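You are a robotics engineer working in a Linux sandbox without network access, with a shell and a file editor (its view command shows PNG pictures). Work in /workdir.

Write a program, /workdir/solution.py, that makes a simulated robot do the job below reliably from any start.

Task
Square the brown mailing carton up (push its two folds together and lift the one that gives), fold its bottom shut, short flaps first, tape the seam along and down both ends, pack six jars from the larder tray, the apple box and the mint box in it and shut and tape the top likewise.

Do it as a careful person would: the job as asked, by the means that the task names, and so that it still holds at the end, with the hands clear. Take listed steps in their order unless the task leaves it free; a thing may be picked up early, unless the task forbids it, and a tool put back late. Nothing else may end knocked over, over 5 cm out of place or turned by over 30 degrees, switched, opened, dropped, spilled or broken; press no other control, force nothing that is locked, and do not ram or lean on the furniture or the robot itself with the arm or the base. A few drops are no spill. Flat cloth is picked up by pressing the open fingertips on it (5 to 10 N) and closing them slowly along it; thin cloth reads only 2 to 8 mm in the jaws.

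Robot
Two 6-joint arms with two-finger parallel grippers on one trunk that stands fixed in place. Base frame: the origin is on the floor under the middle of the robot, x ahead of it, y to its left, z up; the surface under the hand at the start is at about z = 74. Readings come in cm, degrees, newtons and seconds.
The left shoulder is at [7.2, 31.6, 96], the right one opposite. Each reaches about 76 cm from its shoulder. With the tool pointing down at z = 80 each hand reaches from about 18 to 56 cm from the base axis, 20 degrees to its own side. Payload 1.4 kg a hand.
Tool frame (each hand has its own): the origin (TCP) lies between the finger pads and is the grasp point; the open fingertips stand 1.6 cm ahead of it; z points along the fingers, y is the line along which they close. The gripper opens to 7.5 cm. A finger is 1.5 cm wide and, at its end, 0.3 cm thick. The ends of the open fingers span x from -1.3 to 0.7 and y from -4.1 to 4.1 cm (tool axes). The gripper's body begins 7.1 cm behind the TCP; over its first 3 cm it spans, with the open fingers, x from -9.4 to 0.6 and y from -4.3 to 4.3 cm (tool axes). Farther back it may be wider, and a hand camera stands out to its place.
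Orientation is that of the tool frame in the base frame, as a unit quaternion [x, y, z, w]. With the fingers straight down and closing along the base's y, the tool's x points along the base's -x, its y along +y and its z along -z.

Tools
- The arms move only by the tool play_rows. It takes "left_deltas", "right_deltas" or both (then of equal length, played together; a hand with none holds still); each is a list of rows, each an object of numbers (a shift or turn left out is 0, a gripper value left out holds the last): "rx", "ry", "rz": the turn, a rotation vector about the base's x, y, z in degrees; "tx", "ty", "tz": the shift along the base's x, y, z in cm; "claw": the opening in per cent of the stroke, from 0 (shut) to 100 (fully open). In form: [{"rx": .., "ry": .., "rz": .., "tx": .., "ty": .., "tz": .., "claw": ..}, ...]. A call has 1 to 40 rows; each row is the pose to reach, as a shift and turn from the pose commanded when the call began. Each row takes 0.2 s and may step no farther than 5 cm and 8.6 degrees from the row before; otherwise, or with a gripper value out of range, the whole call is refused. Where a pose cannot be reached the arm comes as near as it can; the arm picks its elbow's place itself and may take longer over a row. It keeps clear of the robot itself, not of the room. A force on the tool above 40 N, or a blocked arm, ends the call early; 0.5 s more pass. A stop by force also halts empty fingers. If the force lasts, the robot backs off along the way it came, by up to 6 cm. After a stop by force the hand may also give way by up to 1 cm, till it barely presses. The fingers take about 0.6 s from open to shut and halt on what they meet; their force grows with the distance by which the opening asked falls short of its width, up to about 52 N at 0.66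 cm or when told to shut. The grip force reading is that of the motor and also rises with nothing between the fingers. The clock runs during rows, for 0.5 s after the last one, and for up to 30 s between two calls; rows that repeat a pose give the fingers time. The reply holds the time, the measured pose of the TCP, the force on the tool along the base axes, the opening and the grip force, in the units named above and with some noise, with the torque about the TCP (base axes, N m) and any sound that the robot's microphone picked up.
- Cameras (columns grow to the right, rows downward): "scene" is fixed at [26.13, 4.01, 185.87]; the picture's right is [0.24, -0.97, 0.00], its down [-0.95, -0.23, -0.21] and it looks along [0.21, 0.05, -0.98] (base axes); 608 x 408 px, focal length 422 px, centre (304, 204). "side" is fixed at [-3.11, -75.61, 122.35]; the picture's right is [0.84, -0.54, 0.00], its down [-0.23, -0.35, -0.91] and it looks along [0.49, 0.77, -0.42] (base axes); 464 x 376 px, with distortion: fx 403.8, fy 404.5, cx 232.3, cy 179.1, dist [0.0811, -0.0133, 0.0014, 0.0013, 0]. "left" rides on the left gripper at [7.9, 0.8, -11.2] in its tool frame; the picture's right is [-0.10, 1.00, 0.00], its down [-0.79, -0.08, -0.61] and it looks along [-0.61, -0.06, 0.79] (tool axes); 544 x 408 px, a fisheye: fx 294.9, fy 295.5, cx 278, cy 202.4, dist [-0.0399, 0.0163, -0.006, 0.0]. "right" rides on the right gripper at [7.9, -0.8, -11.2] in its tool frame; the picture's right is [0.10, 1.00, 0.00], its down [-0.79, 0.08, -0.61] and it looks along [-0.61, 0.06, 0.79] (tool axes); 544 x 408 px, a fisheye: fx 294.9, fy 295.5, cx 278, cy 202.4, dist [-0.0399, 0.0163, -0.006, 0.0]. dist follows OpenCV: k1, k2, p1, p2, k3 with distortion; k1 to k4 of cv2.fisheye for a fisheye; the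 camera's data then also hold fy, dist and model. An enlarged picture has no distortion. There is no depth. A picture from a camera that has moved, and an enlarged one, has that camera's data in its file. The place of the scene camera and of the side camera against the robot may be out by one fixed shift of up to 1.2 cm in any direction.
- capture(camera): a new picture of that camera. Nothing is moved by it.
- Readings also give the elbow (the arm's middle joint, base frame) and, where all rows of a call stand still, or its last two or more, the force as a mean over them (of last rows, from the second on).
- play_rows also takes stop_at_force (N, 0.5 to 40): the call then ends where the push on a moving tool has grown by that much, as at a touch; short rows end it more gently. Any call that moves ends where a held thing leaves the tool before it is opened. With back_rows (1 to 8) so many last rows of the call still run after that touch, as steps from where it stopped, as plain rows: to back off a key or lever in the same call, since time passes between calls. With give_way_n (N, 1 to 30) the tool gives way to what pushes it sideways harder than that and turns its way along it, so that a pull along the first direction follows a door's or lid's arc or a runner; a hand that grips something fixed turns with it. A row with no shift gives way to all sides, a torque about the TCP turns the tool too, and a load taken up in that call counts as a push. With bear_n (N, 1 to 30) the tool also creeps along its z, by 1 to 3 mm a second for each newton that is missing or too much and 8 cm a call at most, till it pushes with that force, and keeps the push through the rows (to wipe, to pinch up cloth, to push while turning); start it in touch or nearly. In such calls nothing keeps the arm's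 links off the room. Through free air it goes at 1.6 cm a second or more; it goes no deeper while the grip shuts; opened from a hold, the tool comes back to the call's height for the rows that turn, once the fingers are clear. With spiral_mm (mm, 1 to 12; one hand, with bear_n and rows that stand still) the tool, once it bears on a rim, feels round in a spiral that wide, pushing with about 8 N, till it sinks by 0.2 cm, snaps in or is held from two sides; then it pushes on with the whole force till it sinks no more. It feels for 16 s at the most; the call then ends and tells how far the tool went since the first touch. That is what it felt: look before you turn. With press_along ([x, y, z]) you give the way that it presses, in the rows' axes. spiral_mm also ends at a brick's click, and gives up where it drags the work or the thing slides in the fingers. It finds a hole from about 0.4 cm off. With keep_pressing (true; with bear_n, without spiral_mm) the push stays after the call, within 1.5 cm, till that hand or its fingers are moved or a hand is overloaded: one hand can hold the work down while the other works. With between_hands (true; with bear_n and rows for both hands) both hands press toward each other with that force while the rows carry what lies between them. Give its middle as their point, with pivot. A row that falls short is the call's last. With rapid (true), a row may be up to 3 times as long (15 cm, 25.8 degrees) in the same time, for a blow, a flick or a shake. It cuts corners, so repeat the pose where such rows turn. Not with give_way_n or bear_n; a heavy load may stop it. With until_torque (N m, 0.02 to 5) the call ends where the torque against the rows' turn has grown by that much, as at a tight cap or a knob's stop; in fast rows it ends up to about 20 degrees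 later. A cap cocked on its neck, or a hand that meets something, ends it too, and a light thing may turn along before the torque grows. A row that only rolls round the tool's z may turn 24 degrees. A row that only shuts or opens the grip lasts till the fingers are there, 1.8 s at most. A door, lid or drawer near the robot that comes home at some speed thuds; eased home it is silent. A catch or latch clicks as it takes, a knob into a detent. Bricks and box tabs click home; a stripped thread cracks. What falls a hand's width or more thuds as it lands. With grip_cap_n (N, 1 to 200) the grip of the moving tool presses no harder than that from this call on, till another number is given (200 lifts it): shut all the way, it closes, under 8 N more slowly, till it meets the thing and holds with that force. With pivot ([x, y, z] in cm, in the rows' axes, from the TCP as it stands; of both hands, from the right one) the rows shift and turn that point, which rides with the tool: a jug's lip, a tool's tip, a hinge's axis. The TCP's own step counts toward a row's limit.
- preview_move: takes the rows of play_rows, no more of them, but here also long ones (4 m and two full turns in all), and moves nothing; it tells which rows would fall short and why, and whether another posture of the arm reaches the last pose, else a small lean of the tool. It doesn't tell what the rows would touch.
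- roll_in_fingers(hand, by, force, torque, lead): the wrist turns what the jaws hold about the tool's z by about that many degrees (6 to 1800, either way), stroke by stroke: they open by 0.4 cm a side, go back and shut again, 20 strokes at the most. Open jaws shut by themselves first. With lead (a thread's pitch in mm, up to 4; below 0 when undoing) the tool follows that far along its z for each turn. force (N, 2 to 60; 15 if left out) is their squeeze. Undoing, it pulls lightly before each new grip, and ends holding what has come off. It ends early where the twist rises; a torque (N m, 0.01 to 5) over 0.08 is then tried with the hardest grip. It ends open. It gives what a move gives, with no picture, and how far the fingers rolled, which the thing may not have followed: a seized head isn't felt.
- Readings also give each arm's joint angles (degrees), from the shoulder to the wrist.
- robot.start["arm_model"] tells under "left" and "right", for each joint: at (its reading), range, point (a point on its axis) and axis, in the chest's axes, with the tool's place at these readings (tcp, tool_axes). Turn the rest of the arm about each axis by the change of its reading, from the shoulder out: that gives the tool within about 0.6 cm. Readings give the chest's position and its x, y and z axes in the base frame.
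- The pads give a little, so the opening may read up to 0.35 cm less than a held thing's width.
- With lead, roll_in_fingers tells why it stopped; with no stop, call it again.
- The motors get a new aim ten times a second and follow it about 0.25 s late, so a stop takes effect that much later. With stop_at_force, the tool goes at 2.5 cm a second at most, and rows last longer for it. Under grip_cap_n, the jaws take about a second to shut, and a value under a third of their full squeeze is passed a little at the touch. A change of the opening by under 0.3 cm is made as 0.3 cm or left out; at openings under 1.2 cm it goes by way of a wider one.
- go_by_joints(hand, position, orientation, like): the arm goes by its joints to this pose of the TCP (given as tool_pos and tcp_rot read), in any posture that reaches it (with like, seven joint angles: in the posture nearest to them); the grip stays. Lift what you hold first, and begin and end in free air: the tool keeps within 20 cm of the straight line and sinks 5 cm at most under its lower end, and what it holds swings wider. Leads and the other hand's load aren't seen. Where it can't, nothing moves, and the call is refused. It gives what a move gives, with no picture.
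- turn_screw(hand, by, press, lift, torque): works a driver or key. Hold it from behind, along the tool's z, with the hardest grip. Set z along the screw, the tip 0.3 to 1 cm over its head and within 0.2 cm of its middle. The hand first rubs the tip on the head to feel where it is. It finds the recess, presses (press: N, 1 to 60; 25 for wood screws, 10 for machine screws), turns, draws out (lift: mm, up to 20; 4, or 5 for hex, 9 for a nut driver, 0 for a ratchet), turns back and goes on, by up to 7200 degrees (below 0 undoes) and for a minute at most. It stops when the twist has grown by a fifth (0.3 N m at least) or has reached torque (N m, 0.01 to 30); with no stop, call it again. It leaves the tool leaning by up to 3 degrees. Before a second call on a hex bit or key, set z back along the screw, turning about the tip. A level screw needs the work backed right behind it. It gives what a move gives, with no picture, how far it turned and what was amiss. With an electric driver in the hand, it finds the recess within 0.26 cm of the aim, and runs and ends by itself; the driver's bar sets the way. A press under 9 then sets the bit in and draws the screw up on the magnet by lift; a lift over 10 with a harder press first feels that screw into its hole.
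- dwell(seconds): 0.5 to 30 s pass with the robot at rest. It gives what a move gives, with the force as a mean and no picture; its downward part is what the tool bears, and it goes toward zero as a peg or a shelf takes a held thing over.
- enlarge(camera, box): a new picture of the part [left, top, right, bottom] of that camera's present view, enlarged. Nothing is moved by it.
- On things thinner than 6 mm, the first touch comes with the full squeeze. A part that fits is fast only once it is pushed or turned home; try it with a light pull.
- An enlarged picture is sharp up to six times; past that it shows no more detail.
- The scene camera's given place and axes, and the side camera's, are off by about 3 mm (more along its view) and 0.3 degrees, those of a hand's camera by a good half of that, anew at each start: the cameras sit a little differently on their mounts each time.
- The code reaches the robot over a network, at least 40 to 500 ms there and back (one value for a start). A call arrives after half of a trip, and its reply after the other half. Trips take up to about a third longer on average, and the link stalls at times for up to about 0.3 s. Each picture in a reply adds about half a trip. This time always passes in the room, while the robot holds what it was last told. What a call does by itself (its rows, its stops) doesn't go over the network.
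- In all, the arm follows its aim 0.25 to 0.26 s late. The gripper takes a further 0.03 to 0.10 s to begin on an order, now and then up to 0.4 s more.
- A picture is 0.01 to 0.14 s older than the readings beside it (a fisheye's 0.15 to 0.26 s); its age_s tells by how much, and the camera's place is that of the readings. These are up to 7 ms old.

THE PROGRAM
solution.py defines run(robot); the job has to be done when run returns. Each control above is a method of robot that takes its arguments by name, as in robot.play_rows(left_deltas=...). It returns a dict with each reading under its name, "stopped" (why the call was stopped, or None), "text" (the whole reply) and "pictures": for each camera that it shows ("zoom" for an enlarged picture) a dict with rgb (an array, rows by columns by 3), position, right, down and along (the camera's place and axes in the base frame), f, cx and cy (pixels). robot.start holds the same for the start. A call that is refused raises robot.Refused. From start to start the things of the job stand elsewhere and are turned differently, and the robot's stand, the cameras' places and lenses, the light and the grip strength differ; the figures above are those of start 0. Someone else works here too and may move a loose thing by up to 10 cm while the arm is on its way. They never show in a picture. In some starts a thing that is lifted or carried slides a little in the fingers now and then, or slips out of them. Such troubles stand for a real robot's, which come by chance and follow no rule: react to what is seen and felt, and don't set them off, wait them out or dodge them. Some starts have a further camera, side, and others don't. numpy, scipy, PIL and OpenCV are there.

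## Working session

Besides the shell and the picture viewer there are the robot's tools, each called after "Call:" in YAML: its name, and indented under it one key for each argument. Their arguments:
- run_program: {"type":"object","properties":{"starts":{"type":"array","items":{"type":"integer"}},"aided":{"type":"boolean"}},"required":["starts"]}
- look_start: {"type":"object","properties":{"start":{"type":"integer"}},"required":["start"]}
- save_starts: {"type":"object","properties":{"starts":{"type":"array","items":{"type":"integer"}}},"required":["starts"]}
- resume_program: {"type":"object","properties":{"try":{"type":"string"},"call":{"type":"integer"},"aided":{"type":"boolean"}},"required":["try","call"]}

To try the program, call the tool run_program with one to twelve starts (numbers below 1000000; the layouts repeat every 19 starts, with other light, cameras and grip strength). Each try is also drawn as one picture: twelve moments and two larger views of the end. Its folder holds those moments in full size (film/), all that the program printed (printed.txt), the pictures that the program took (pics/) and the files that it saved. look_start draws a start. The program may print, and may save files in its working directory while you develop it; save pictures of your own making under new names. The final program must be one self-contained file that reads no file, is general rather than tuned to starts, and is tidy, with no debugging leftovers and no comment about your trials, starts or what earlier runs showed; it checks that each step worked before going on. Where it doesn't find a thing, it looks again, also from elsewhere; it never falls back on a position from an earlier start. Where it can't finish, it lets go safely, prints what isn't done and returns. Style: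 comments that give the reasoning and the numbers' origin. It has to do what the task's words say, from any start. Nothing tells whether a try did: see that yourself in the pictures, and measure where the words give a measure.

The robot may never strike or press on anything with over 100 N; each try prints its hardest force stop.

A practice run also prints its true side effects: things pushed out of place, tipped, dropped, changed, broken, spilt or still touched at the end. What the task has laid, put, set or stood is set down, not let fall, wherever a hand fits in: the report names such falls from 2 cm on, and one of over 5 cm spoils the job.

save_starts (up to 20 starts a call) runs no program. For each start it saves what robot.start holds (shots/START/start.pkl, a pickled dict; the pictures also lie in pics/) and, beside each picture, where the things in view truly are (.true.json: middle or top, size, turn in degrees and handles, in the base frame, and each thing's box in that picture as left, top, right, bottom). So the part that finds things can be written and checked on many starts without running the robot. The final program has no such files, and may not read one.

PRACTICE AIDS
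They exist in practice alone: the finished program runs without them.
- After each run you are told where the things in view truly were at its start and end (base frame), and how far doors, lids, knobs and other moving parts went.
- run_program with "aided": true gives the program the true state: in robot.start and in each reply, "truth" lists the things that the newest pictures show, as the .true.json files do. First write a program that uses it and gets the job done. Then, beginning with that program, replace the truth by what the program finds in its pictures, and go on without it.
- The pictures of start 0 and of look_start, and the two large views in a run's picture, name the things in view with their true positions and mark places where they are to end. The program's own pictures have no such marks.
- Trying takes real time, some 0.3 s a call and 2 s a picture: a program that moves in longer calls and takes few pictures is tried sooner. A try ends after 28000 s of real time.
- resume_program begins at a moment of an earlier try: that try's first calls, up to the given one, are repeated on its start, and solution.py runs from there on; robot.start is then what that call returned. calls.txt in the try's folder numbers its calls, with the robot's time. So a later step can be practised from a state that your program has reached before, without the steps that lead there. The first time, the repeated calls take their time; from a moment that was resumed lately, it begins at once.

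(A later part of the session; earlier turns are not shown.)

```bash
cd /workdir && cat src/h_bench.py
```

```text
# ------------------------------------------------------------ handling things

PARK = {s: Pose((14, 56 * hand_sign(s), 98), down(60 * hand_sign(s))) for s in SIDES}
READY = {s: Pose((27, 42 * hand_sign(s), 100), down(20 * hand_sign(s), 15)) for s in SIDES}
BOXES = {"apple box": "red", "mint box": "green"}


class Bench:
    """What stands on the bench, and the handling of single things."""

    def __init__(self, robot):
        self.rig = Rig(robot)
        self.things = self.rig.obstacles
        self.in_hand = {}

    @property
    def carton(self):
        return self.things["carton"]

    def loose(self, kind=Thing):
        return [t for t in self.things.values() if isinstance(t, kind)]

    # ---- looking

    def map(self):
        bench = map_bench(self.rig)
        middle = bench.seen & (np.abs(bench.points[..., 1]) < 45) & (np.abs(bench.points[..., 0] - 55) < 20)
        bench.wood = self.rig.wood["scene"] = wood_tint(bench.rgb[middle])
        return bench

    def survey(self):
        rig = self.rig
        rig.move(**PARK, step=4.5, turn=8.2)
        bench = self.map()
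        inside = np.abs(find_flat_carton(bench).inv()(bench.points))
        calibrate(rig, bench, bench.seen & ((inside[..., 0] > FLAT_WIDE / 2 + 3) | (inside[..., 1] > FLAT_LONG / 2 + 3)))
        self.corner = vec(*find_bench_edges(bench))
        # The instruction card stands 52 cm or more behind the bench's edge, between 40 and 96 cm from its right end.
        self.things["card"] = Block(Pose((*self.corner + (62, 68), TABLE)), (20, 56, 70))
        rig.move(**PARK, step=4.5, turn=8.2)
        self.take_stock(self.map())

    def support(self, points):
        """How far these points are inside the bench's front edge and right end."""
        return np.min(np.atleast_2d(points)[:, :2] - self.corner)

    def on_bench(self, point, depth=56):
        """The things of the job stand within 50 cm of the bench's edge and 112 cm of its right end; a fall may add 6."""
        return self.support(point) > 0 and np.all(point[:2] < self.corner + (depth, depth + 62))

    def take_stock(self, bench):
        """Finds the things of the job on a map of the bench, and what that doesn't show from the hands."""
        def find(things, floor=TABLE, others=()):
            poses, middle = [], vec(*self.corner + (25, 56), TABLE)
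            for view, near, half in itertools.chain([(bench, middle, 56)], self.wide_views(middle)):
                for _, pose in things[0].rests[0].sightings(view, near, half, floor, others):
                    if self.on_bench(pose.p, 50) and all(np.linalg.norm(pose.p - p.p) > 3 for p in poses):
                        poses.append(pose)
                if len(poses) >= len(things):
                    break
            else:
                raise Failed("cannot find the " + things[-1].name)
            for thing, pose in zip(things, poses):
                self.things[thing.name], thing.pose = thing, pose
            return things

        self.things["carton"] = tube(find_flat_carton(bench), FLAT)
        gun = find([Gun("tape gun")])
        places_ = [jar.centre for jar in find([Jar("jar %d" % k) for k in range(1, 7)], TABLE + TRAY_FLOOR, gun)]
        low, high = np.min(places_, 0)[:2], np.max(places_, 0)[:2]
        self.things["tray"] = Block(Pose((*(low + high) / 2, TABLE + 0.7)), (*high - low + 10, 1.4))
        for name, colour in BOXES.items():
            find([Box(name, colour)], TABLE, gun)

    def over_carton(self, point):
        return not self.carton.lying and np.all(np.abs(self.carton.pose.inv()(point)[:2]) < (HALF_LONG, HALF_WIDE))

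    def in_carton(self, point):
        return self.over_carton(point) and self.carton.height == ON_BOTTOM and self.carton.angles[FIRST] < 30

    def in_tray(self, point):
        """How far a point is inside the tray's rim."""
        tray = self.things["tray"]
        return np.min((tray.half - np.abs(tray.pose.inv()(point)))[:2])

    def floor_under(self, point):
        if self.over_carton(point):
            return TABLE + (FLOOR if self.in_carton(point) else self.carton.height + 0.25)
        return TABLE + TRAY_FLOOR * (self.in_tray(point) > 0)

    def search(self, thing, view, near, half, fallen=False):
        """Where a view shows a thing within half cm of a place, not counting the others: None if it doesn't."""
        others = [t for t in self.loose() if t is not thing and not t.fallen]
        hidden = [t for t in others if fallen or not isinstance(t, type(thing))]
        floor, fits = TABLE if fallen else self.floor_under(near), []
        for rest in thing.rests if fallen else [thing.rest]:
            for score, pose in rest.sightings(view, near, half, floor, hidden, [thing.pose] * (not fallen), self.on_bench):
                centre = pose(thing.middle)
                if self.on_bench(centre) and all(np.linalg.norm(centre - t.centre) > 3 for t in others):
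                    # Of the poses that look the same, the one nearest to the last; and on the surface that is there.
                    turn = rotvec(thing.pose.R @ pose.R.T)[2] * (rest is thing.rest)
                    pose = pose.turned(EZ, rest.period * round(turn / rest.period) if rest.period else turn, centre)
                    sight = centre - view.pose.p
                    fits.append((score, pose.shifted(sight / sight[2] * (self.floor_under(centre) - floor))))
        self.note("fits", thing.name, [(round(float(s), 2), p(thing.middle).round(1).tolist()) for s, p in fits[:6]])
        return max(fits, key=lambda f: f[0] if fallen else -change(f[1], thing.pose), default=(0, None))[1]

    def clear_view(self, poses):
        for side, arm in self.rig.arms.items():
            if not arm.push.any():
                self.rig.travel(side, poses[side])

    def wide_views(self, near):
        """Views of the bench with the place that each is searched round: from above, then from a hand held high."""
        self.clear_view(PARK)
        yield self.map(), vec(*self.corner + (25, 56), TABLE), 62
        for point in [near] + [vec(self.corner[0] + x, y, TABLE) for x in (28, 12) for y in (-55, -20, 20, 50)]:
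            side = SIDES[int(point[1] < 0)]
            toward = heading(point - vec(6, 30 * hand_sign(side), 0))
            self.make_way(side)
            self.rig.travel(side, eased(side, Pose((*(point - 8 * level(toward))[:2], 101), down(toward))), 100)
            yield self.rig.look(side), point, 28

    def refind(self, thing, side=None):
        """Looks where a thing is now, and tells how far it has moved: from the hand over it, else from above with the
        hands out of the way, and at last all over the bench, in whatever way it may lie."""
        rig, found = self.rig, None
        if side and not thing.fallen:
            found = self.search(thing, rig.look(side), thing.centre, 7)
        if found is None and not thing.fallen:
            self.clear_view(READY)
            found = self.search(thing, rig.close_up(thing.centre, 26), thing.centre, 20)
        if found is None:
            thing.fallen = True
            found = next(filter(None, (self.search(thing, *view, True) for view in self.wide_views(thing.centre))), None)
        if found is None:
            raise Failed("cannot find the " + thing.name)
        moved, thing.pose, thing.fallen = change(thing.pose, found), found, False
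        return moved

    # ---- room

    def margins(self, work, ignore=()):
        """One by one: the support, the room to the joint limits (4 degrees count as 1 cm), and the distance to other things."""
        if len(work.feet):
            yield self.support(work.feet)
        for side, pose, _ in work.holds:
            yield self.rig.arms[side].room(pose) / 4
            yield own_room(side, pose)
        others = [thing for name, thing in self.things.items() if name not in ignore]
        for balls in itertools.chain(work.shapes, (arm_and_hand(*hold) for hold in work.holds)):
            yield min(thing.distance(balls) for thing in others)

    def opening(self, thing, grip, pose):
        """The claw for going round a thing; there is little room in the carton."""
        return claw_for(thing.jaws(grip) + (1.2 if self.in_carton(pose(thing.middle)) else 3))

    def reach(self, side, thing, grip, pose=None):
        """The margins for taking a thing by a grip, or for setting it down so at another place."""
        pose = pose or thing.pose
        hold, claw = pose @ grip, self.opening(thing, grip, pose)
        hand = placed(hold, hand_shape(round(STROKE * claw / 100, 1)))
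        yield 5 * (np.min(hand[:, 2] - hand[:, 3]) - TABLE)       # half a centimetre over the bench is ample
        holds = [hold, hold.shifted(HOVER * EZ)] + [backed_off(hold, HOVER)] * underhand(hold)
        yield from self.margins(Work([(side, pose, claw) for pose in holds], [], []), (thing.name, "tray", "bench"))

    def handiest(self, side, thing, grips, pose=None):
        """The first of these grips that is handy, or else the best one; and its margin."""
        return best(grips, lambda g: self.reach(side, thing, g, pose), 1.0)

    def free_places(self, thing, rests, count=40):
        """Poses in which a thing would have room on the bench or on the tray, the nearest first."""
        others = [t for name, t in self.things.items() if name not in (thing.name, "tray", "bench")]
        radius = np.linalg.norm(thing.balls[:, :3] - thing.middle, axis=1).max()
        near = Pose((min(thing.centre[0], 42), thing.centre[1], TABLE))
        points = (p.p for p in places(np.arange(20, 61, 3), np.arange(-60, 61, 3), [0], near))
        points = (p for p in points if self.support(p) > 5 and abs(self.in_tray(p)) > 3.2 and not self.over_carton(p)
                  and min(t.distance(np.array([[*p + 3 * EZ, min(radius, 6)]])) for t in others) > 1.5)
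        for point in itertools.islice(points, count):
            for rest, yaw in itertools.product(rests, range(0, 360, 30)):
                pose = place(*point[:2], yaw, self.floor_under(point)) @ rest.pose
                if min(t.distance(thing.shape(pose)) for t in others) > 1.5:
                    yield pose

    # ---- taking and putting

    def take(self, side, thing, grips):
        """Lifts a thing by the first grip that is handy, and tells which that was; None if there is none."""
        rig, arm, rest, misses = self.rig, self.rig.arms[side], thing.rest, 0
        for _ in range(6):
            grip, margin = self.handiest(side, thing, grips)
            if margin < 0.4 or thing.rest is not rest:
                return None
            claw, above = self.opening(thing, grip, thing.pose), backed_off(thing.pose @ grip, HOVER)
            rig.travel(side, above, claw)
            # A gun on edge is placed better by the scene camera than by the hand's slanting view.
            if not isinstance(rest, Askew) and self.refind(thing, side) > 1.2:
                continue
            hold = thing.pose @ grip
            rig.travel(side, above, claw)
            rig.move(**{side: backed_off(hold, 3.5)}, step=2)
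            if not rig.move(**{side: hold}, step=1, hold=1, stop_at_force=18):
                rig.move(**{side: hold}, claw=0, hold=2, grip_cap_n=thing.squeeze)
                if abs(arm.gap - thing.jaws(grip)) < 0.6:
                    thing.home = thing.home or thing.pose
                    self.in_hand[side] = self.things.pop(thing.name), grip
                    arm.carry(thing.shape(grip.inv()), grip.inv()(thing.middle), thing.weight, arm.gap)
                    rig.move(**{side: hold.shifted(HOVER * EZ)}, step=2)
                    return grip
            rig.move(**{side: arm.aim}, claw=claw, hold=1, grip_cap_n=200)
            rig.move(**{side: backed_off(hold, HOVER)}, step=2)
            thing.fallen, misses = True, misses + 1
            if misses == 2:
                break
            self.refind(thing)
        raise Failed("cannot get hold of the " + thing.name)

    def lower(self, side, hold):
        """Sinks a held thing to just over its place; tells whether it got there, or nearly so if it hangs lower than it did."""
        touched = self.rig.move(**{side: hold.shifted(0.8 * EZ)}, step=1.5, stop_at_force=14)
        return not touched or self.rig.arms[side].at.p[2] - hold.p[2] < self.in_hand[side][0].slack

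    def let_go(self, side, pose, opening=2.0):
        """Stands the held thing down from just over its place, opens the fingers and lifts them off it."""
        rig, arm = self.rig, self.rig.arms[side]
        thing, grip = self.in_hand.pop(side)
        hold = pose @ grip
        arm.carry()
        self.things[thing.name], thing.pose = thing, pose
        thing.fallen = isinstance(thing.rest, Askew)      # it may go over from there
        # Heights are known to 0.35 cm; the arm yields by that much at about 6 N.
        hold = Pose((*hold.p[:2], max(hold.p[2] - 0.3, arm.aim.p[2] - (0.2 if arm.adrift else 1.1))), hold.R)
        rig.move(**{side: hold}, step=0.5, hold=1)
        rig.move(**{side: arm.aim}, claw=claw_for(thing.jaws(grip) + opening), hold=2, grip_cap_n=200)
        rig.move(**{side: backed_off(hold, 3)}, step=2)

    def put(self, side, pose, anyhow=False):
        """Sets the held thing down at a pose; anyhow, on whatever it meets there."""
        thing, grip = self.in_hand[side]
        hold, self.rig.arms[side].held = pose @ grip, thing.shape(grip.inv())
        self.rig.travel(side, hold.shifted(HOVER * EZ))
        if not self.lower(side, hold) and not anyhow:
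            raise Failed("something is in the way of the " + thing.name)
        self.let_go(side, pose)
        self.rig.move(**{side: backed_off(self.rig.arms[side].aim, HOVER - 3)})

    def usable(self, thing, pose, holds=None):
        """Those of the holds (side, grip), or of all that there are, by which a thing can be handled at this pose."""
        holds = itertools.product(SIDES, thing.grips()) if holds is None else holds
        return (hold for hold in holds if all(m > 0.5 for m in self.reach(hold[0], thing, hold[1], pose)))

    def make_way(self, side):
        """Takes the other hand aside, unless it holds something down."""
        other = SIDES[side == "left"]
        if not self.rig.arms[other].push.any():
            self.rig.travel(other, READY[other])

    def drag(self, thing):
        """Rubber fingertips on a thing hold better than it does on the bench: draws it to where it can be gripped."""
        def room(shift):
            yield self.support(thing.centre + shift) - 3
            way = np.vstack([thing.shape(thing.pose.shifted(t * shift)) for t in (0.4, 0.7, 1)])
            for name, other in self.things.items():
                if name not in (thing.name, "bench"):     # what it lies against now, it only has to leave
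                    yield other.distance(way) - min(other.distance(thing.shape()) - 1, 0)
            # Toward the middle of the arms' reach, and where there is a choice of grips.
            choice = len(list(itertools.islice(self.usable(thing, thing.pose.shifted(0.8 * shift), holds), 6)))
            yield 1 - abs((thing.centre + shift)[0] - 40) / 40 + choice / 4

        def margins(hold):
            side, first = hold
            yield from self.margins(Work([(side, first.shifted(d), 0) for d in (0 * EZ, shift, 4 * EZ)], [], []), (thing.name,))
            yield 2 * thing.distance(arm_and_hand(side, first.shifted(2 * EZ), 0))

        rig, holds = self.rig, list(itertools.product(SIDES, thing.grips()))
        shift, spare = best((d * level(h) for d in (6, 10, 14, 18) for h in range(0, 360, 15)), room)
        (side, first), margin = best(((side, tip_at(thing.top, down(toward + roll, lean, toward))) for lean in range(0, 61, 10)
                                      for side in SIDES for toward in range(-90, 91, 30) for roll in (0, 45, -45, 90, -90)), margins)
        self.note("drag", thing.name, side, thing.top, shift, first.R[:, 2], margin)
        if margin < 0.5 or spare < -1:
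            raise Failed("the %s is out of reach" % thing.name)
        self.make_way(side)
        rig.travel(side, first.shifted(4 * EZ), 0)
        rig.move(**{side: first.shifted(2 * EZ)}, step=1)
        first = first.shifted((rig.feel({side: first.shifted(0.8 * EZ)}, most=2.3).get(side, -2) + 0.8) * EZ)
        # Twice its weight, and the 2.5 N that the joints' friction takes.
        press = min(2 * thing.weight + 2.5, 7)
        rig.move(**{side: first}, push=-press * EZ, rows=2)
        thing.home, thing.pose, thing.fallen = thing.home or thing.pose, thing.pose.shifted(shift), True
        rig.move(**{side: first.shifted(shift)}, push=(2.5 + press / 2) * unit(shift) - press * EZ, step=1)
        rig.move(**{side: first.shifted(shift + 5 * EZ)}, push=0)
        self.refind(thing)

    def shift(self, thing, goals):
        """Moves a thing to one of these poses; or else to a place where it can be gripped anew to get there."""
        def best_move(poses):
            return best(((pose, hold) for pose in poses for hold in now), lambda m: itertools.chain(
                self.reach(m[1][0], thing, m[1][1], m[0]), self.reach(m[1][0], thing, m[1][1])), 1.2)

        now = list(self.usable(thing, thing.pose))
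        move, margin = best_move(goals)
        if now and margin <= 0.5:
            last = list({h: 0 for goal in goals[::1 + len(goals) // 12] for h in self.usable(thing, goal)})
            rests = list(dict.fromkeys([*thing.rests[:2], thing.rest]))
            move, margin = best_move(p for p in self.free_places(thing, rests) if any(self.usable(thing, p, last)))
        self.note("shift", thing.name, len(now), margin, move and (move[1][0], move[0](thing.middle).round(1), move[0].R[2].round(1)))
        if margin <= 0.5:
            return self.drag(thing)
        pose, (side, grip) = move
        self.make_way(side)
        if self.take(side, thing, [grip]):
            self.put(side, pose)
        if thing.fallen:
            self.refind(thing)

    def bring(self, thing, goal):
        for _ in range(5):
            if change(thing.pose, goal) <= 2:
                return
            self.shift(thing, [goal])
        raise Failed("the %s cannot be brought to its place" % thing.name)

    def fetch(self, side, thing, grips):
        """Lifts a thing by one of these grips; if it lies on its side or too far off, it is first set down anew."""
        for _ in range(6):
            grip = thing.rest is thing.rests[0] and self.take(side, thing, grips)
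            if grip:
                return grip
            goals = (p for p in self.free_places(thing, thing.rests[:1]) if self.handiest(side, thing, grips, p)[1] > 0.9)
            self.shift(thing, list(itertools.islice(goals, 200)))
        raise Failed("the %s is out of reach" % thing.name)

    def right_gun(self, gun):
        """Brings the gun to lie on its plate within reach. Set down at up to 50 degrees from that, it goes over by itself;
        from its hub it gets there by way of standing on its roll and roller."""
        def roomy(pose):
            return any(all(m > 2 for m in self.reach(side, gun, grip, pose)) for side in SIDES for grip in (HANDLE_GRIPS[0], TAPE_GRIP))

        for _ in range(9):
            self.note("right gun", gun.pose(HUB), gun.pose.R[2])
            if gun.rest is gun.rests[0] and any(self.usable(gun, gun.pose)):
                return
            flat = list(filter(roomy, self.free_places(gun, gun.rests[:1], 60)))
            goals = [tilted(pose, angle) for angle in (0, 22, 36, 50) for pose in flat]
            if gun.pose.R[2, 2] < -0.4:
                goals += self.free_places(gun, [Askew(ON_ROLL[1])], 60)
            self.shift(gun, goals)
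        raise Failed("the tape gun cannot be laid on its plate")

    def withdraw(self, side):
        """Frees a hand and takes it clear. What it still holds is set down; what it has lost is noted as fallen."""
        rig, arm = self.rig, self.rig.arms[side]
        arm.contact = TIP
        if side in self.in_hand and arm.jaws and not arm.lost_load():
            thing, grip = self.in_hand[side]
            thing.pose = arm.at @ grip.inv()
            rig.move(**{side: arm.aim.shifted(2 * EZ)}, push=0, step=1)
            pose, margin = best(self.free_places(thing, thing.rests), lambda p: self.reach(side, thing, grip, p), 1.2)
            self.put(side, pose if margin > 0.4 else thing.home, anyhow=True)
        elif side in self.in_hand:
            thing, grip = self.in_hand.pop(side)
            self.things[thing.name], thing.fallen = thing, True
            thing.pose = place(*(arm.at @ grip.inv()).p[:2], 0) @ thing.rests[0].pose
        pinching = arm.gap > 0.15 and arm.claw < 1
        arm.carry()
        if pinching or arm.adrift or arm.push.any():
            rig.move(**{side: arm.aim}, claw=claw_for(arm.gap + 1.2) if pinching else None, push=0, rows=3, grip_cap_n=200)
            # Flaps spring up round the fingers that leave them, so over the carton the hand rises till it is clear of any.
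            tip, rise = arm.at(TIP), 2.5
            if "carton" in self.things and self.over_carton(tip):
                rise = max(rise, TABLE + self.carton.height + HINGE_TO_EDGE + 1.5 - tip[2])
            rig.move(**{side: eased(side, arm.aim.shifted(rise * EZ), room=2)}, step=1, hold=1)
            arm.catch_up()
        rig.travel(side, READY[side])
```

```bash
cd /workdir && cat src/b_robot.py; grep -n "class ArmModel" -A75 src/a_base.py; grep -n "class View" -A50 src/a_base.py
```

```text
# -------------------------------------------------------------------- motion

class ArmModel:
    """Where a tool truly is at given joint readings.

    Its 14 numbers: six joint offsets, the shift and the tilt of the arm's foot, and the shift of the camera on its mount.
    """
    USUAL = np.r_[0, 0.4, np.zeros(8), -0.9, np.zeros(3)]
    SPREAD = np.r_[0.4, 0.4, 0.5, 2.5, 2.0, 2.5, 1.5, 1.5, 0.4, 0.3, 0.3, 0.18, 0.18, 0.18]
    SOFT = vec(0.19, 0.19, 0.22, 5.4, 5.6, 6.0)         # degrees that a motor lags its aim for each N m
    GIVE = vec(0.04, 0.025, 0.07, 0.34, 0.51, 0.5)      # degrees that a joint yields behind its motor for each N m
    WEIGHTS = (11.8, 9.8, 6.9, 8.8)                     # N: upper arm, forearm, wrist, hand

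    def __init__(self, side, numbers=None):
        self.side = side
        self.numbers = self.USUAL.copy() if numbers is None else numbers
        foot, tilt = vec(6, 30 * hand_sign(side), 92), from_rotvec([*self.numbers[9:11], 0])
        self.foot = Pose(foot - tilt @ foot + self.numbers[6:9], tilt)
        self.mount = Pose(self.numbers[11:14])

    def torques(self, q, forces=()):
        """Joint torques (N m) of the arm's own weight, and of outside forces given as (point on the tool, force)."""
        shoulder, elbow, pitch, centre, tool = arm_frames(self.side, q)
        s = hand_sign(self.side)
        across = level(90 - s * q[0])
        origins = np.array([vec(6, 30 * s, 0), shoulder, elbow, pitch, centre, centre])
        axes = np.array([-s * EZ, across, across, across, s * np.cross(unit(centre - pitch), across), -s * tool.R[:, 2]])

        def of(point, force):
            return np.sum(np.cross(point - origins, force) * axes, 1) / 100

        middles = [(shoulder + elbow) / 2, (elbow + pitch) / 2, (pitch + centre) / 2, centre + 7 * tool.R[:, 2]]
        own = sum(of(p, -w * EZ) * (np.arange(6) <= k + 1) for k, (p, w) in enumerate(zip(middles, self.WEIGHTS)))
        return own, sum((of(tool(p), f) for p, f in forces), np.zeros(6))

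    def true_pose(self, q, read, lag=0.0):
        """The motors' lag behind their aim tells the outside torques, and so how far the joints yield to them."""
        bent = q + self.numbers[:6] + self.GIVE * (self.torques(q)[0] - lag / self.SOFT)
        return self.foot @ arm_frames(self.side, bent)[-1] @ arm_frames(self.side, q)[-1].inv() @ read

    def joints_for(self, pose, forces=()):
        """The motors' aim that brings the tool to a true pose against outside forces."""
        q = solve_arm(self.side, self.foot.inv() @ pose)[0]
        own, outside = self.torques(q, forces)
        return q - self.numbers[:6] - self.GIVE * (own + outside) - self.SOFT * outside


class Arm:
    """One arm: aim and at are true poses, told and read are the same in the motors' terms.

    It bears a load (point on the tool, weight) and pushes with a force at its contact point.
    """

    def __init__(self, side, reply):
        self.side, self.model, self.told = side, ArmModel(side), None
        self.contact, self.push, self.adrift = TIP, np.zeros(3), False
        self.carry()
        self.take(reply)
        self.aim, self.claw = self.at, 100.0

    def carry(self, balls=np.zeros((0, 4)), point=np.zeros(3), weight=0.0, jaws=0.0):
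        self.held, self.load, self.jaws = balls, (point, weight), jaws

    def lost_load(self):
        """Fingers that lose their load close further, or halt with no force."""
        return self.jaws > 0 and (self.gap < 0.8 * self.jaws - 0.1 or self.grip < 3)

    def shape(self, pose=None, claw=None):
        """The arm, the hand and what it holds as balls."""
        pose = pose or self.aim
        claw = 100 * self.gap / STROKE if self.jaws else self.claw if claw is None else claw
        return np.vstack([arm_and_hand(self.side, pose, claw), placed(pose, self.held)])

    def take(self, reply):
        s = self.side
        self.q = np.delete(np.array(reply[s + "_joint angles"], float), 2)
        self.read = Pose(reply[s + "_tool_pos"], Rotation.from_quat(reply[s + "_tcp_rot"]).as_matrix())
        self.told = self.told or self.read
        self.lag = solve_arm(s, self.told)[0] - solve_arm(s, self.read)[0]
        self.at = self.model.true_pose(self.q, self.read, self.lag)
        self.force = np.array(reply[s + "_ft_force"], float)
        self.gap = float(reply[s + "_finger_gap"])
        self.grip = float(reply[s + "_finger_force"])

    def catch_up(self):
        """A stop leaves the motors' aim unknown by some millimetres; in free air they lag it only by the load."""
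        self.lag = -self.model.SOFT * self.model.torques(self.q, [(self.load[0], -self.load[1] * EZ)])[1]
        self.told = arm_frames(self.side, solve_arm(self.side, self.read)[0] + self.lag)[-1]
        self.at, self.adrift = self.model.true_pose(self.q, self.read, self.lag), False

    def refit(self, model):
        """Takes up a new model; the arm stays where it is."""
        self.model = model
        self.aim = self.at = model.true_pose(self.q, self.read, self.lag)

    def joints_for(self, pose, push):
        return self.model.joints_for(pose, [(self.load[0], -self.load[1] * EZ), (self.contact, -push)])

    def command(self, pose, push):
        return arm_frames(self.side, np.clip(self.joints_for(pose, push), LIMITS[:, 0] + 0.5, LIMITS[:, 1] - 0.5))[-1]

    def room(self, pose, push=np.zeros(3)):
        """Degrees to the nearest joint limit at this true pose."""
        q = self.joints_for(pose, push)
        return min(solve_arm(self.side, self.model.foot.inv() @ pose)[1], np.min(q - LIMITS[:, 0]), np.min(LIMITS[:, 1] - q))


class Rig:
    """The robot, driven by true poses in the scene camera's frame."""

    def __init__(self, robot):
        self.robot = robot
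        self.arms = {s: Arm(s, robot.start) for s in SIDES}
        self.left, self.right = self.arms["left"], self.arms["right"]
        self.obstacles = {"bench": Block(Pose((50, 0, TABLE - 20)), (200, 300, 40)),
                          "stand": STAND,
                          "trunk": Block(Pose((-11, 0, 110)), (20, 32, 60))}    # as far as preview_move tells
        self.scene_drop, self.wood, self.heard = 0.0, {}, ""
        self.scene = View(robot.start["pictures"]["scene"])

    def call(self, name, **args):
        try:
            reply = getattr(self.robot, name)(**args)
        except self.robot.Refused as refusal:
            for arm in self.arms.values():
                arm.told, arm.aim, arm.adrift = arm.read, arm.at, True
            raise Failed("a call was refused: %s" % refusal)
        if "left_tool_pos" in reply:
            # A row that falls short ends the call just as a stop does.
            reply["stopped"] = reply["stopped"] or "".join(re.findall(r"out of reach.*", reply["text"]))
            for arm in self.arms.values():
                if reply["stopped"]:
                    arm.told, arm.adrift = None, True
                arm.take(reply)
        self.heard += " ".join(re.findall(r"heard:(.*)", reply.get("text", "")))
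        return reply

    def break_off(self):
        """Both arms go on from where they are; one that was pressing is still in touch with its work."""
        for arm in self.arms.values():
            arm.aim, arm.push, arm.adrift = arm.at, np.zeros(3), arm.adrift or bool(arm.push.any())

    def play(self, tracks, **options):
        """Plays equally long lists of (pose, claw, push), one a hand; tells whether they ended at a touch that was asked for.

        The rows go on after one that falls short, and after a flap that slid between the fingers was reported as lost.
        """
        sides = list(tracks)
        todo = list(zip(*tracks.values()))
        if any(self.arms[s].room(tracks[s][-1][0]) < -25 for s in sides):
            raise Failed("the work is out of reach")
        while todo:
            # Any stop takes the push off both hands, so the idle one is told its place again.
            for side, arm in self.arms.items():
                if side not in sides and arm.push.any() and arm.told is arm.read:
                    sides, todo = sides + [side], [e + ((arm.aim, arm.claw, arm.push),) for e in todo]
            last, rows = [self.arms[s].told for s in sides], []
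            for i, entries in enumerate(todo):
                told = [self.arms[s].command(pose, push) for s, (pose, _, push) in zip(sides, entries)]
                # Pushes and loads lengthen the motors' steps: split those that pass a row's limits.
                n = math.ceil(max(max(d / 4.9, a / 8.5, 0.01) for d, a in (p.gap(t) for p, t in zip(last, told))))
                if rows and len(rows) + n > 40:
                    break
                rows += [([p.toward(t, (k + 1) / n) for p, t in zip(last, told)], i) for k in range(n)]
                last = told
            args, done = dict(options), rows[-1][1]
            for k, side in enumerate(sides):
                arm = self.arms[side]
                deltas = [np.r_[t[k].p - arm.told.p, rotvec(t[k].R @ arm.told.R.T), todo[i][k][1]] for t, i in rows]
                args[side + "_deltas"] = [dict(zip(("tx", "ty", "tz", "rx", "ry", "rz", "claw"), map(float, d))) for d in deltas]
                arm.told, (arm.aim, arm.claw, arm.push) = last[k], todo[done][k]
            stopped = self.call("play_rows", **args)["stopped"]
            lost = [side for side, arm in self.arms.items() if arm.lost_load()]
            if re.search("left the tool|out of reach", stopped) and not lost:
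                row = re.search(r"row (\d+)", stopped)
                done = rows[min(int(row.group(1)), len(rows)) - 1][1] if row else 0
                todo = todo[done + 1:] or (todo[-1:] if len(todo) > 1 else [])
                if not todo and "out of reach" in stopped and any(change(self.arms[s].at, self.arms[s].aim) > 2.5 for s in sides):
                    self.break_off()
                    raise Failed("an arm cannot get to its work")
            elif stopped or lost:
                pressing = any(arm.push.any() for arm in self.arms.values())
                self.break_off()
                if lost:
                    self.arms[lost[0]].carry()
                    raise Failed("a thing slipped out of the %s hand" % lost[0])
                if pressing or "stop_at_force" not in options:
                    raise Failed("an arm ran into something")
                return True
            else:
                todo = todo[done + 1:]
        return False

    def move(self, left=None, right=None, claw=None, push=None, step=3.0, turn=7.0, rows=1, hold=0, **options):
        """Straight moves through a pose or a list of poses; two hands pass their n-th poses together.

        claw and push are one value or one for each side; a push grows over the first leg.
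        """
        goals = {s: g if isinstance(g, list) else [g] for s, g in zip(SIDES, (left, right)) if g is not None}
        legs = max(len(g) for g in goals.values())
        claws, pushes = ({s: v.get(s) if isinstance(v, dict) else v for s in goals} for v in (claw, push))
        tracks = {s: [] for s in goals}
        last = {s: self.arms[s].aim for s in goals}
        for k in range(legs):
            nxt = {s: g[min(k, len(g) - 1)] for s, g in goals.items()}
            gaps = [last[s].gap(nxt[s]) for s in goals]
            n = max(rows, math.ceil(max(max(d / step, a / turn) for d, a in gaps)))
            for s in goals:
                arm = self.arms[s]
                c = arm.claw if claws[s] is None else claws[s]
                f = arm.push if pushes[s] is None else pushes[s] * np.ones(3)
                tracks[s] += [(last[s].toward(nxt[s], t), c, f + (arm.push - f) * (1 - t) * (k == 0))
                              for t in np.arange(1, n + 1) / n]
            last = nxt
        for track in tracks.values():
            track += track[-1:] * hold
        return self.play(tracks, **options)

    def clearance(self, side, pose, claw=None):
        """How far an arm at this pose would be from the nearest thing, the other arm included."""
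        balls = self.arms[side].shape(pose, claw)
        other = Balls(self.arms["right" if side == "left" else "left"].shape())
        return min(own_room(side, pose), *(o.distance(balls) for o in [*self.obstacles.values(), other]))

    def travel(self, side, goal, claw=None, margin=2.5):
        """Brings a hand to a pose through free air, rising or drawing back at either end as far as is needed."""
        arm = self.arms[side]
        start, claw = arm.aim, arm.claw if claw is None else claw
        if start is goal and claw == arm.claw and not arm.adrift:
            return
        wide = max(claw, arm.claw)
        ends = [(p, self.clearance(side, p, wide)) for p in (start, goal)]

        def ways_out(p):
            raised = [eased(side, p.shifted(h * EZ)) for h in (4, 9, 15, 22)]
            return [p] + [r for r in raised + [p.shifted(-d * p.R[:, 2]) for d in (5, 10)] if solve_arm(side, r)[1] > 2]

        @functools.lru_cache(None)
        def spare(a, b):
            # Near its ends a path cannot keep more distance than the ends themselves do.
            return min(self.clearance(side, p, wide) + 0.2 - min(margin, *(c + 0.2 * p.gap(e)[0] for e, c in ends))
                       for p in glide(side, a, b))

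        high = eased(side, Pose((30, 38 * hand_sign(side), 104), down(0, 20)))
        routes = [[start, *[p for p in vias if p not in (None, start, goal)], goal]
                  for vias in itertools.product(ways_out(start), (None, high), ways_out(goal))]
        routes.sort(key=lambda r: sum(a.gap(b)[0] for a, b in zip(r, r[1:])))
        route = next((r for r in routes if all(spare(a, b) >= 0 for a, b in zip(r, r[1:]))), None)
        if route is None:
            route = max(routes, key=lambda r: min(spare(a, b) for a, b in zip(r, r[1:])))
            if min(spare(a, b) for a, b in zip(route, route[1:])) < 0.5 - margin:
                raise Failed("the %s arm has no free way" % side)
        path = [p for a, b in zip(route, route[1:]) for p in glide(side, a, b)]
        self.play({side: [(p, claw, np.zeros(3)) for p in path + path[-1:]]})
        if arm.adrift:
            arm.catch_up()

    def feel(self, poses, way=-EZ, most=1.5):
        """Feels for a surface that the hands should meet at these poses; tells how much sooner each one met it."""
        found = {}
        for depth in np.arange(0.2, most, 0.3):
            self.move(**{s: p.shifted(depth * way) for s, p in poses.items() if s not in found}, step=0.5)
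            for side, pose in poses.items():
                arm = self.arms[side]
                if side not in found and -arm.force @ way > 6:    # friction alone reads up to 4 N
                    found[side] = (pose(arm.contact) - arm.at(arm.contact)) @ way
            if len(found) == len(poses):
                break
        return found

    def _placed(self, camera, picture):
        view = View(picture)
        view.wood = self.wood.get(camera)
        if camera in SIDES:
            arm = self.arms[camera]
            view.pose = arm.at @ arm.model.mount @ arm.read.inv() @ view.pose
        elif camera == "scene":
            view.pose = view.pose.shifted(-self.scene_drop * EZ)
        return view

    def look(self, camera="scene"):
        return self._placed(camera, self.call("capture", camera=camera)["pictures"][camera])

    def zoom(self, camera, box):
        reply = self.call("enlarge", camera=camera, box=[int(round(b)) for b in box])
        return self._placed(camera, reply["pictures"]["zoom"])

    def close_up(self, point, half):
        """An enlarged scene picture that shows at least half cm round the point."""
        size = vec(*self.scene.rgb.shape[1::-1])
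        reach = half * self.scene.f[0] / ((point - self.scene.pose.p) @ self.scene.pose.R[:, 2])
        reach = size * min(reach / size[1], 0.5)
        middle = np.clip(self.scene.pixel(point), reach, size - reach)
        return self.zoom("scene", [*(middle - reach), *(middle + reach)])
290:class View:
291-    """One picture with the data of its camera."""
292-
293-    def __init__(self, pic):
294-        self.rgb = np.asarray(pic["rgb"])
295-        self.pose = Pose(pic["position"], Rotation.from_matrix(
296-            np.column_stack([pic["right"], pic["down"], pic["along"]])).as_matrix())
297-        self.f = vec(pic["f"], pic.get("fy", pic["f"]))
298-        self.c = vec(pic["cx"], pic["cy"])
299-        self.model = pic.get("model")
300-        self.dist = np.array(pic.get("dist", np.zeros(5)), float)
301-
302-    def _bend(self, n):
303-        r2 = np.sum(n * n, -1, keepdims=True)
304-        k = self.dist
305-        if self.model == "fisheye":
306-            r = np.sqrt(r2) + 1e-9
307-            t = np.arctan(r)
308-            return n / r * t * (1 + t * t * (k[0] + t * t * (k[1] + t * t * (k[2] + t * t * k[3]))))
309-        if self.model:
310-            x, y = n[..., :1], n[..., 1:]
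311-            skew = np.concatenate([2 * k[2] * x * y + k[3] * (r2 + 2 * x * x),
312-                                   k[2] * (r2 + 2 * y * y) + 2 * k[3] * x * y], -1)
313-            return n * (1 + r2 * (k[0] + r2 * (k[1] + r2 * k[4]))) + skew
314-        return n
315-
316-    def pixel(self, pts):
317-        """Pixel (column, row; whole numbers at pixel middles) of base-frame points."""
318-        c = (np.asarray(pts, float) - self.pose.p) @ self.pose.R
319-        return self._bend(c[..., :2] / np.maximum(c[..., 2:], 1e-3)) * self.f + self.c - 0.5
```

```bash
cd /workdir && grep -n "look(\|close_up\|zoom(\|self.map\|survey\|find_flat" src/[e-i]_*.py src/c_things.py; cat src/e_xfit.py; sed -n 1,110p src/c_things.py
```

```text
src/h_bench.py:33:    def survey(self):
src/h_bench.py:36:        bench = self.map()
src/h_bench.py:37:        inside = np.abs(find_flat_carton(bench).inv()(bench.points))
src/h_bench.py:43:        self.take_stock(self.map())
src/h_bench.py:69:        self.things["carton"] = tube(find_flat_carton(bench), FLAT)
src/h_bench.py:118:        yield self.map(), vec(*self.corner + (25, 56), TABLE), 62
src/h_bench.py:124:            yield self.rig.look(side), point, 28
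src/h_bench.py:131:            found = self.search(thing, rig.look(side), thing.centre, 7)
src/h_bench.py:134:            found = self.search(thing, rig.close_up(thing.centre, 26), thing.centre, 20)
src/i_job.py:83:        def look(guesses, half, reach, turn, share=0.05):
src/i_job.py:84:            view = rig.close_up(guesses[0].middle, half)
src/i_job.py:95:            found = look([before], 24, 4, 12.5) or before      # with a hand pressing on it, it cannot have gone far
src/i_job.py:97:            found = look([before, *others], 24, 12, 25) or look([before, *others], 40, 24, 90, 0.09)
src/i_job.py:99:                found = look([found], 24, 4, 12.5, 0.035)
src/i_job.py:439:            if gun_sits_right(self.rig.look("right"), self.rig.right.at @ TAPE_GRIP.inv()):
src/i_job.py:573:        found = seen(self.rig.look(side))
src/i_job.py:576:            again = seen(self.rig.close_up(thing.centre, 26))
src/i_job.py:601:        return [("look the bench over", self.survey), ("find room to work in", self.plan),


# ----------------------------------------------------------- seeing the carton

class EdgeMap:
    """The straight edges of a picture, as vectors at twice their direction, so that an edge's two senses are one."""

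    def __init__(self, view, hidden):
        self.view = view
        colours = log_colours(view.rgb)
        colours = 2 * colours - colours.mean(-1, keepdims=True)     # card and wood differ more in tint than in brightness
        # The flutes make a cut edge a row of dashes some 9 pixels apart, so steps are averaged over more than that length.
        y, x = np.mgrid[-16:17, -16:17].astype(np.float32)
        field, total = 0, 0
        for angle in np.arange(12) * math.pi / 12:
            along, across = x * math.cos(angle) + y * math.sin(angle), y * math.cos(angle) - x * math.sin(angle)
            kernel = across * np.exp(-0.5 * ((along / 6.5) ** 2 + (across / 0.75) ** 2))
            energy = blur((cv2.filter2D(colours, -1, kernel / (kernel * across).sum()) ** 2).mean(-1), 1.0)
            field, total = field + energy[..., None] * np.float32([math.cos(2 * angle), math.sin(2 * angle)]), total + energy
        size, shown = np.sqrt(total) + 1e-6, (~hidden).astype(np.float32)
        field *= (shown / (size * (size + 0.01)))[..., None]
        # Taking off the wider neighbourhood leaves nothing of the wood's grain.
        self.fine, self.coarse = (np.dstack([(blur(field, a) - blur(field, b)) * gain * shown[..., None], shown])
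                                  for a, b, gain in ((1.0, 6.0, 1.6), (2.5, 10.0, 2.0)))

    def score(self, points, ways, weights, shifts=np.zeros(3), coarse=False):
        """The length of edge (cm) found at these points, less a fifth of what is in view; one for each shift."""
        step = self.view.pixel(points + 0.1 * ways) - self.view.pixel(points)
        u, v = step.T / (np.linalg.norm(step, axis=1) + 1e-9)
        wanted = np.column_stack([u * u - v * v, 2 * u * v, np.full(len(u), -0.2)]) * weights[:, None]
        found = pick(self.coarse if coarse else self.fine, self.view.pixel(points + shifts[..., None, :]))
        return (found * wanted).sum((-1, -2))


def carton_lines(carton, panels):
    """The carton's edges as (start, end, plainness, panel); an unbent crease hardly shows."""
    for k, (frame, half, length) in enumerate(panels):
        if k < 4:
            # A wall's frame is that of a flap folded down inside, so its x points inward.
            across = [(-0.1, length, 1.0)] + [(-0.2, DEEP - 0.8 * (k < FIRST), 0.3)] * (carton.height == ON_FLAPS)
        else:
            across = [(0.1, 0, np.interp(abs(carton.angles[k - 4]), [10, 40], [0.3, 1]))]
            across += [(0, length - TAPE_WIDTH / 2, 0.4) if carton.taped and k - 4 >= FIRST else (0, length, 1.0)]
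        for x, z, weight in across:
            yield frame(x, -half, z), frame(x, half, z), weight, k
        for y in (-half, half):
            yield frame(0, y, 0), frame(0, y, length), 1.0, k


def carton_edges(carton, eye):
    """Points along the edges that the carton does not itself hide from the eye, their directions and weights (cm as seen)."""
    panels, rows = carton.panels(), []
    for a, b, weight, k in carton_lines(carton, panels):
        size = np.linalg.norm(np.cross(b - a, unit(a + b - 2 * eye)))
        n = math.ceil(size / 0.8)
        rows.append(np.column_stack([a + np.outer((np.arange(n) + 0.5) / n, b - a), np.tile([*unit(b - a), weight * size / n, k], (n, 1))]))
    rows = np.vstack(rows)
    for k, (frame, half, length) in enumerate(panels):
        p, e = frame.inv()(rows[:, :3]), frame.inv()(eye)
        t = p[:, 0] / (p[:, 0] - e[0] + 1e-9)
        hit = np.abs(p + t[:, None] * (e - p) - (0, 0, length / 2))
        rows = rows[(rows[:, 7] == k) | (np.abs(p[:, 0]) < 0.22) | (t < 0) | (hit[:, 1] > half + 0.1) | (hit[:, 2] > length / 2 + 0.1)]
    points, ways, weights = rows[:, :3], rows[:, 3:6], rows[:, 6]

    # Edges that fall together in the picture share one edge's worth.
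    sight = points - eye
    sight /= np.linalg.norm(sight, axis=1, keepdims=True)
    normal = np.cross(sight, ways)
    normal /= np.linalg.norm(normal, axis=1, keepdims=True) + 1e-9
    seen = sight * np.linalg.norm(points.mean(0) - eye)
    i, j = spatial.cKDTree(seen).query_pairs(1.0, output_type="ndarray").T
    apart = seen[i] - seen[j]
    aside = (apart * normal[i]).sum(1)
    along = np.sqrt(np.maximum((apart ** 2).sum(1) - aside ** 2, 0))
    alike = np.maximum(1 - along / 0.8, 0) * np.exp(-(aside / 0.45) ** 2) * (normal[i] * normal[j]).sum(1) ** 8
    crowd = weights + np.bincount(i, alike * weights[j], len(rows)) + np.bincount(j, alike * weights[i], len(rows))
    return points, ways, weights / np.maximum(crowd / 0.8, 1)


Fit = collections.namedtuple("Fit", "score share carton")


def fit_carton(edges, guess, reach, turn, flaps=(), skews=()):
    """The carton within reach cm and turn degrees of the guess that the edges bear out best, with the length and
    the share of its edges that are found. The named flaps may have any angle, and the walls any of the skews."""
    eye, middle = edges.view.pose.p, guess.middle

    def doubt(c):
        """In cm of edge: what it takes to believe in a change."""
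        return (3 * min(np.linalg.norm(c.middle - middle) / 4, 1) + 3 * min(c.pose.gap(guess.pose)[1] / 12, 1)
                + 0.05 * abs(c.skew - guess.skew) + 0.08 * np.minimum(np.abs(np.subtract(c.angles, guess.angles)), 60).sum())

    def score(c):
        return edges.score(*carton_edges(c, eye)) - doubt(c)

    def slide(c, coarse):
        points, ways, weights = carton_edges(c, eye)

        def moved_score(pose):
            move = pose @ Pose(-middle)
            return edges.score(move(points), ways @ move.R.T, weights, coarse=coarse) - doubt(c.changed(move @ c.pose))

        return c.changed(climb(moved_score, Pose(middle), 0.3 if coarse else 0.15)[0] @ Pose(-middle) @ c.pose)

    def bend(c):
        for flap in flaps:
            c = max((c.changed(flap=flap, angle=a) for a in [c.angles[flap], *range(-24, 109, 4)]), key=score)
        # Of a lying carton mostly the upper wall shows, so that keeps its place.
        shifts = [WIDE / 2 * (level(c.skew) - level(s))[1] * c.lying for s in skews]
        return max([c] + [c.changed(c.pose @ Pose(d * EX), s) for d, s in zip(shifts, skews)], key=score)

    span = np.arange(-reach, reach + 0.01, 0.5)
    shifts = np.stack(np.meshgrid(span, span, [0.0]), -1).reshape(-1, 3)
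    trials = []
    for yaw in np.arange(-turn, turn + 0.01, 2.5):
        pose = guess.pose.turned(EZ, yaw, middle)
        scores = edges.score(*(a[::2] for a in carton_edges(guess.changed(pose), eye)), shifts, True)
        trials += [(scores[k], pose.shifted(shifts[k])) for k in np.argsort(-scores)[:8]]
    starts = [guess.pose]
    for _, pose in sorted(trials, key=lambda t: -t[0]):
        if len(starts) < 4 and all(pose.gap(p)[0] > 1.1 or pose.gap(p)[1] > 4 for p in starts[1:]):
            starts.append(pose)
    fits = sorted((slide(slide(guess.changed(pose), True), False) for pose in starts), key=score)
    found = max((slide(bend(c), False) for c in fits[-2:]), key=score)
    points, ways, weights = carton_edges(found, eye)
    in_view = weights @ pick(edges.fine, edges.view.pixel(points))[:, 2]
    length = edges.score(points, ways, weights)
    return Fit(length, length / (in_view + 5), found)


# Jars and boxes have their origin in the middle of their top; the gun has it at the front of its handle, x toward the roller.
JAR_RADIUS, JAR_HEIGHT, LID_HEIGHT, TRAY_FLOOR = 2.5, 6.6, 1.3, 0.4
BOX = vec(5.6, 3.4, 7.2)
GUN_Z, HUB, ROLL_RADIUS, ROLLER, ROLLER_RADIUS = 2.9, vec(5.9, 2.5, 0), 5.35, vec(16.45, -3.4, 0), 1.2


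def prism(corners, low, high):
    return np.array([(*corner, z) for z in (low, high) for corner in corners])


def drum(middle, radius, low, high):
    return prism(ring(np.zeros(3), radius, 28, 0)[:, :2], low, high) + middle


def brick(low, high):
    return np.array(list(itertools.product(*(np.linspace(a, b, 3) for a, b in zip(low, high)))))


LID_SOLIDS = [drum((0, 0, 0), JAR_RADIUS - 0.1, -LID_HEIGHT, 0)]
JAR_SOLIDS = [drum((0, 0, 0), JAR_RADIUS - 0.1, -JAR_HEIGHT + 0.2, 0)]
BOX_SOLIDS = [brick(BOX * (-0.5, -0.5, -1), BOX * (0.5, 0.5, 0))]
LABEL_SOLIDS = [brick((-2.3, -1.7, -4.5), (2.3, 1.7, -1.6))]
HANDLE = np.vstack([brick((-13, -1.1, -0.8), (0, 1.1, 0.8)), brick((-13, -0.6, -1.3), (0, 0.6, 1.3))])
GUN_SOLIDS = [drum(HUB, 3.75, 2.4, 2.5), HANDLE]
# The gun from its side plate up: plate, hub, roll, the tape on its way, roller, handle, and the hub's other face.
GUN_PARTS = [("grey", prism([(-1.7, 3.6), (-1.7, -1.5), (16.5, -4.3), (17.2, -3.2), (15, -1), (7.5, 3.6)], -GUN_Z, -2.6)),
             ("red", drum(HUB, 3.75, -2.5, -2.4)), ("gold", drum(HUB, ROLL_RADIUS, -2.4, 2.4)),
             ("gold", prism([(11, 4.3), (15.3, -4), (16.4, -4.6)], -2.4, 2.4)), ("gold", drum(ROLLER, ROLLER_RADIUS, -2.4, 2.4)),
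             ("red", HANDLE), ("red", GUN_SOLIDS[0])]


def tints(view):
    """Red over green and green over blue, as logarithms and counted from the colour that the bench has in this camera."""
    c = blur(log_colours(view.rgb), 0.7)
    return c[..., 0] - c[..., 1] - view.wood[0], c[..., 1] - c[..., 2] - view.wood[1]


def wood_tint(colours):
    c = log_colours(colours).reshape(-1, 3)
    return np.median(c[:, :2] - c[:, 1:], axis=0)


def likeness(view, colour):
    """From 0 to 1. Against the wood, grey reads (-0.2, -0.35), green (-0.5, 0.1), lids and tape (0.2, 0.45),
    and red (0.7, -0.25), or as little as (0.15, -0.3) where it mirrors the lamp."""
    a, b = tints(view)
    margins = {"red": (1.5 * (a - b - 0.35), 1.5 * (a + 0.03)), "green": (1.5 * (-0.25 - a), b + 0.22),
               "gold": (1.3 * (b - 0.2), 0.3 - a + b), "grey": (-0.17 - b, 0.05 - a)}[colour]
    return np.clip(0.5 + 2.5 * np.minimum(*margins), 0, 1)


def colour_image(view, colours, near):
    """The likeness to any of these colours; with "label" among them, gaps as wide as a label (3.3 cm) are filled in."""
    image = np.max([likeness(view, c) for c in colours if c != "label"], axis=0)
    if "label" in colours:
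        image = cv2.morphologyEx(image, cv2.MORPH_CLOSE, disc(min(1.9 * cm_in_pixels(view, near), 40)))
    return image


def silhouette(view, balls, grow=0.0):
    """The pixels that these balls cover."""
    mask = np.zeros(view.rgb.shape[:2], np.uint8)
    for ball in balls:
        if (ball[:3] - view.pose.p) @ view.pose.R[:, 2] > 1:
            middle = np.clip(view.pixel(ball[:3]), -4000, 4000).round().astype(int)
            cv2.circle(mask, tuple(map(int, middle)), int((ball[3] + grow) * cm_in_pixels(view, ball[:3])), 1, -1)
    return mask > 0


def uncovered(view, things):
    return ~silhouette(view, np.vstack([np.zeros((0, 4))] + [thing.shape() for thing in things]), 0.4)


def outline(view, points, n=48):
    """Evenly spread pixels on the outline of a convex solid, with the outward directions."""
    hull = cv2.convexHull(view.pixel(points).astype(np.float32))[:, 0]
    edges = np.roll(hull, -1, 0) - hull
    lengths = np.linalg.norm(edges, axis=1) + 1e-6
    ends = np.cumsum(lengths)
    along = (np.arange(n) + 0.5) / n * ends[-1]
    k = np.searchsorted(ends, along)
    way = edges[k] / lengths[k, None]
    return hull[k] + way * (along - ends[k] + lengths[k])[:, None], way[:, ::-1] * (1, -1)


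def cm_in_pixels(view, point):
    return view.f[0] / ((point - view.pose.p) @ view.pose.R[:, 2] if not view.model else np.linalg.norm(point - view.pose.p))


def outline_score(view, image, solids, pose, reach):
    """How much more of a colour lies just inside than just outside the solids' outlines (1 at best).
    What is out of the picture counts only a little against it."""
    px, out = (np.vstack(v) for v in zip(*(outline(view, pose(solid)) for solid in solids)))
    steps = reach * cm_in_pixels(view, pose.p) * vec(-1, -0.6, -0.25, 0.25, 0.6, 1)
    at = px + steps[:, None, None] * out
    values = ndimage.map_coordinates(image, [at[..., 1], at[..., 0]], order=1, cval=np.nan)
    found = values[:3].mean(0) - values[3:].mean(0)
    return np.nansum(found) / (0.3 * len(found) + 0.7 * np.isfinite(found).sum())


def nudged(pose, v):
    """The pose moved over the bench by v[:2] and turned by v[2] tenths of a radian."""
    return pose.shifted(vec(v[0], v[1], 0)).turned(EZ, 5.73 * v[2]) if len(v) > 2 else pose.shifted(vec(*v, 0))


def climb(score, pose, step, freedoms=3):
    """The best pose near this one, and its score."""
    first = np.vstack([np.zeros(freedoms), step * np.eye(freedoms)])
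```

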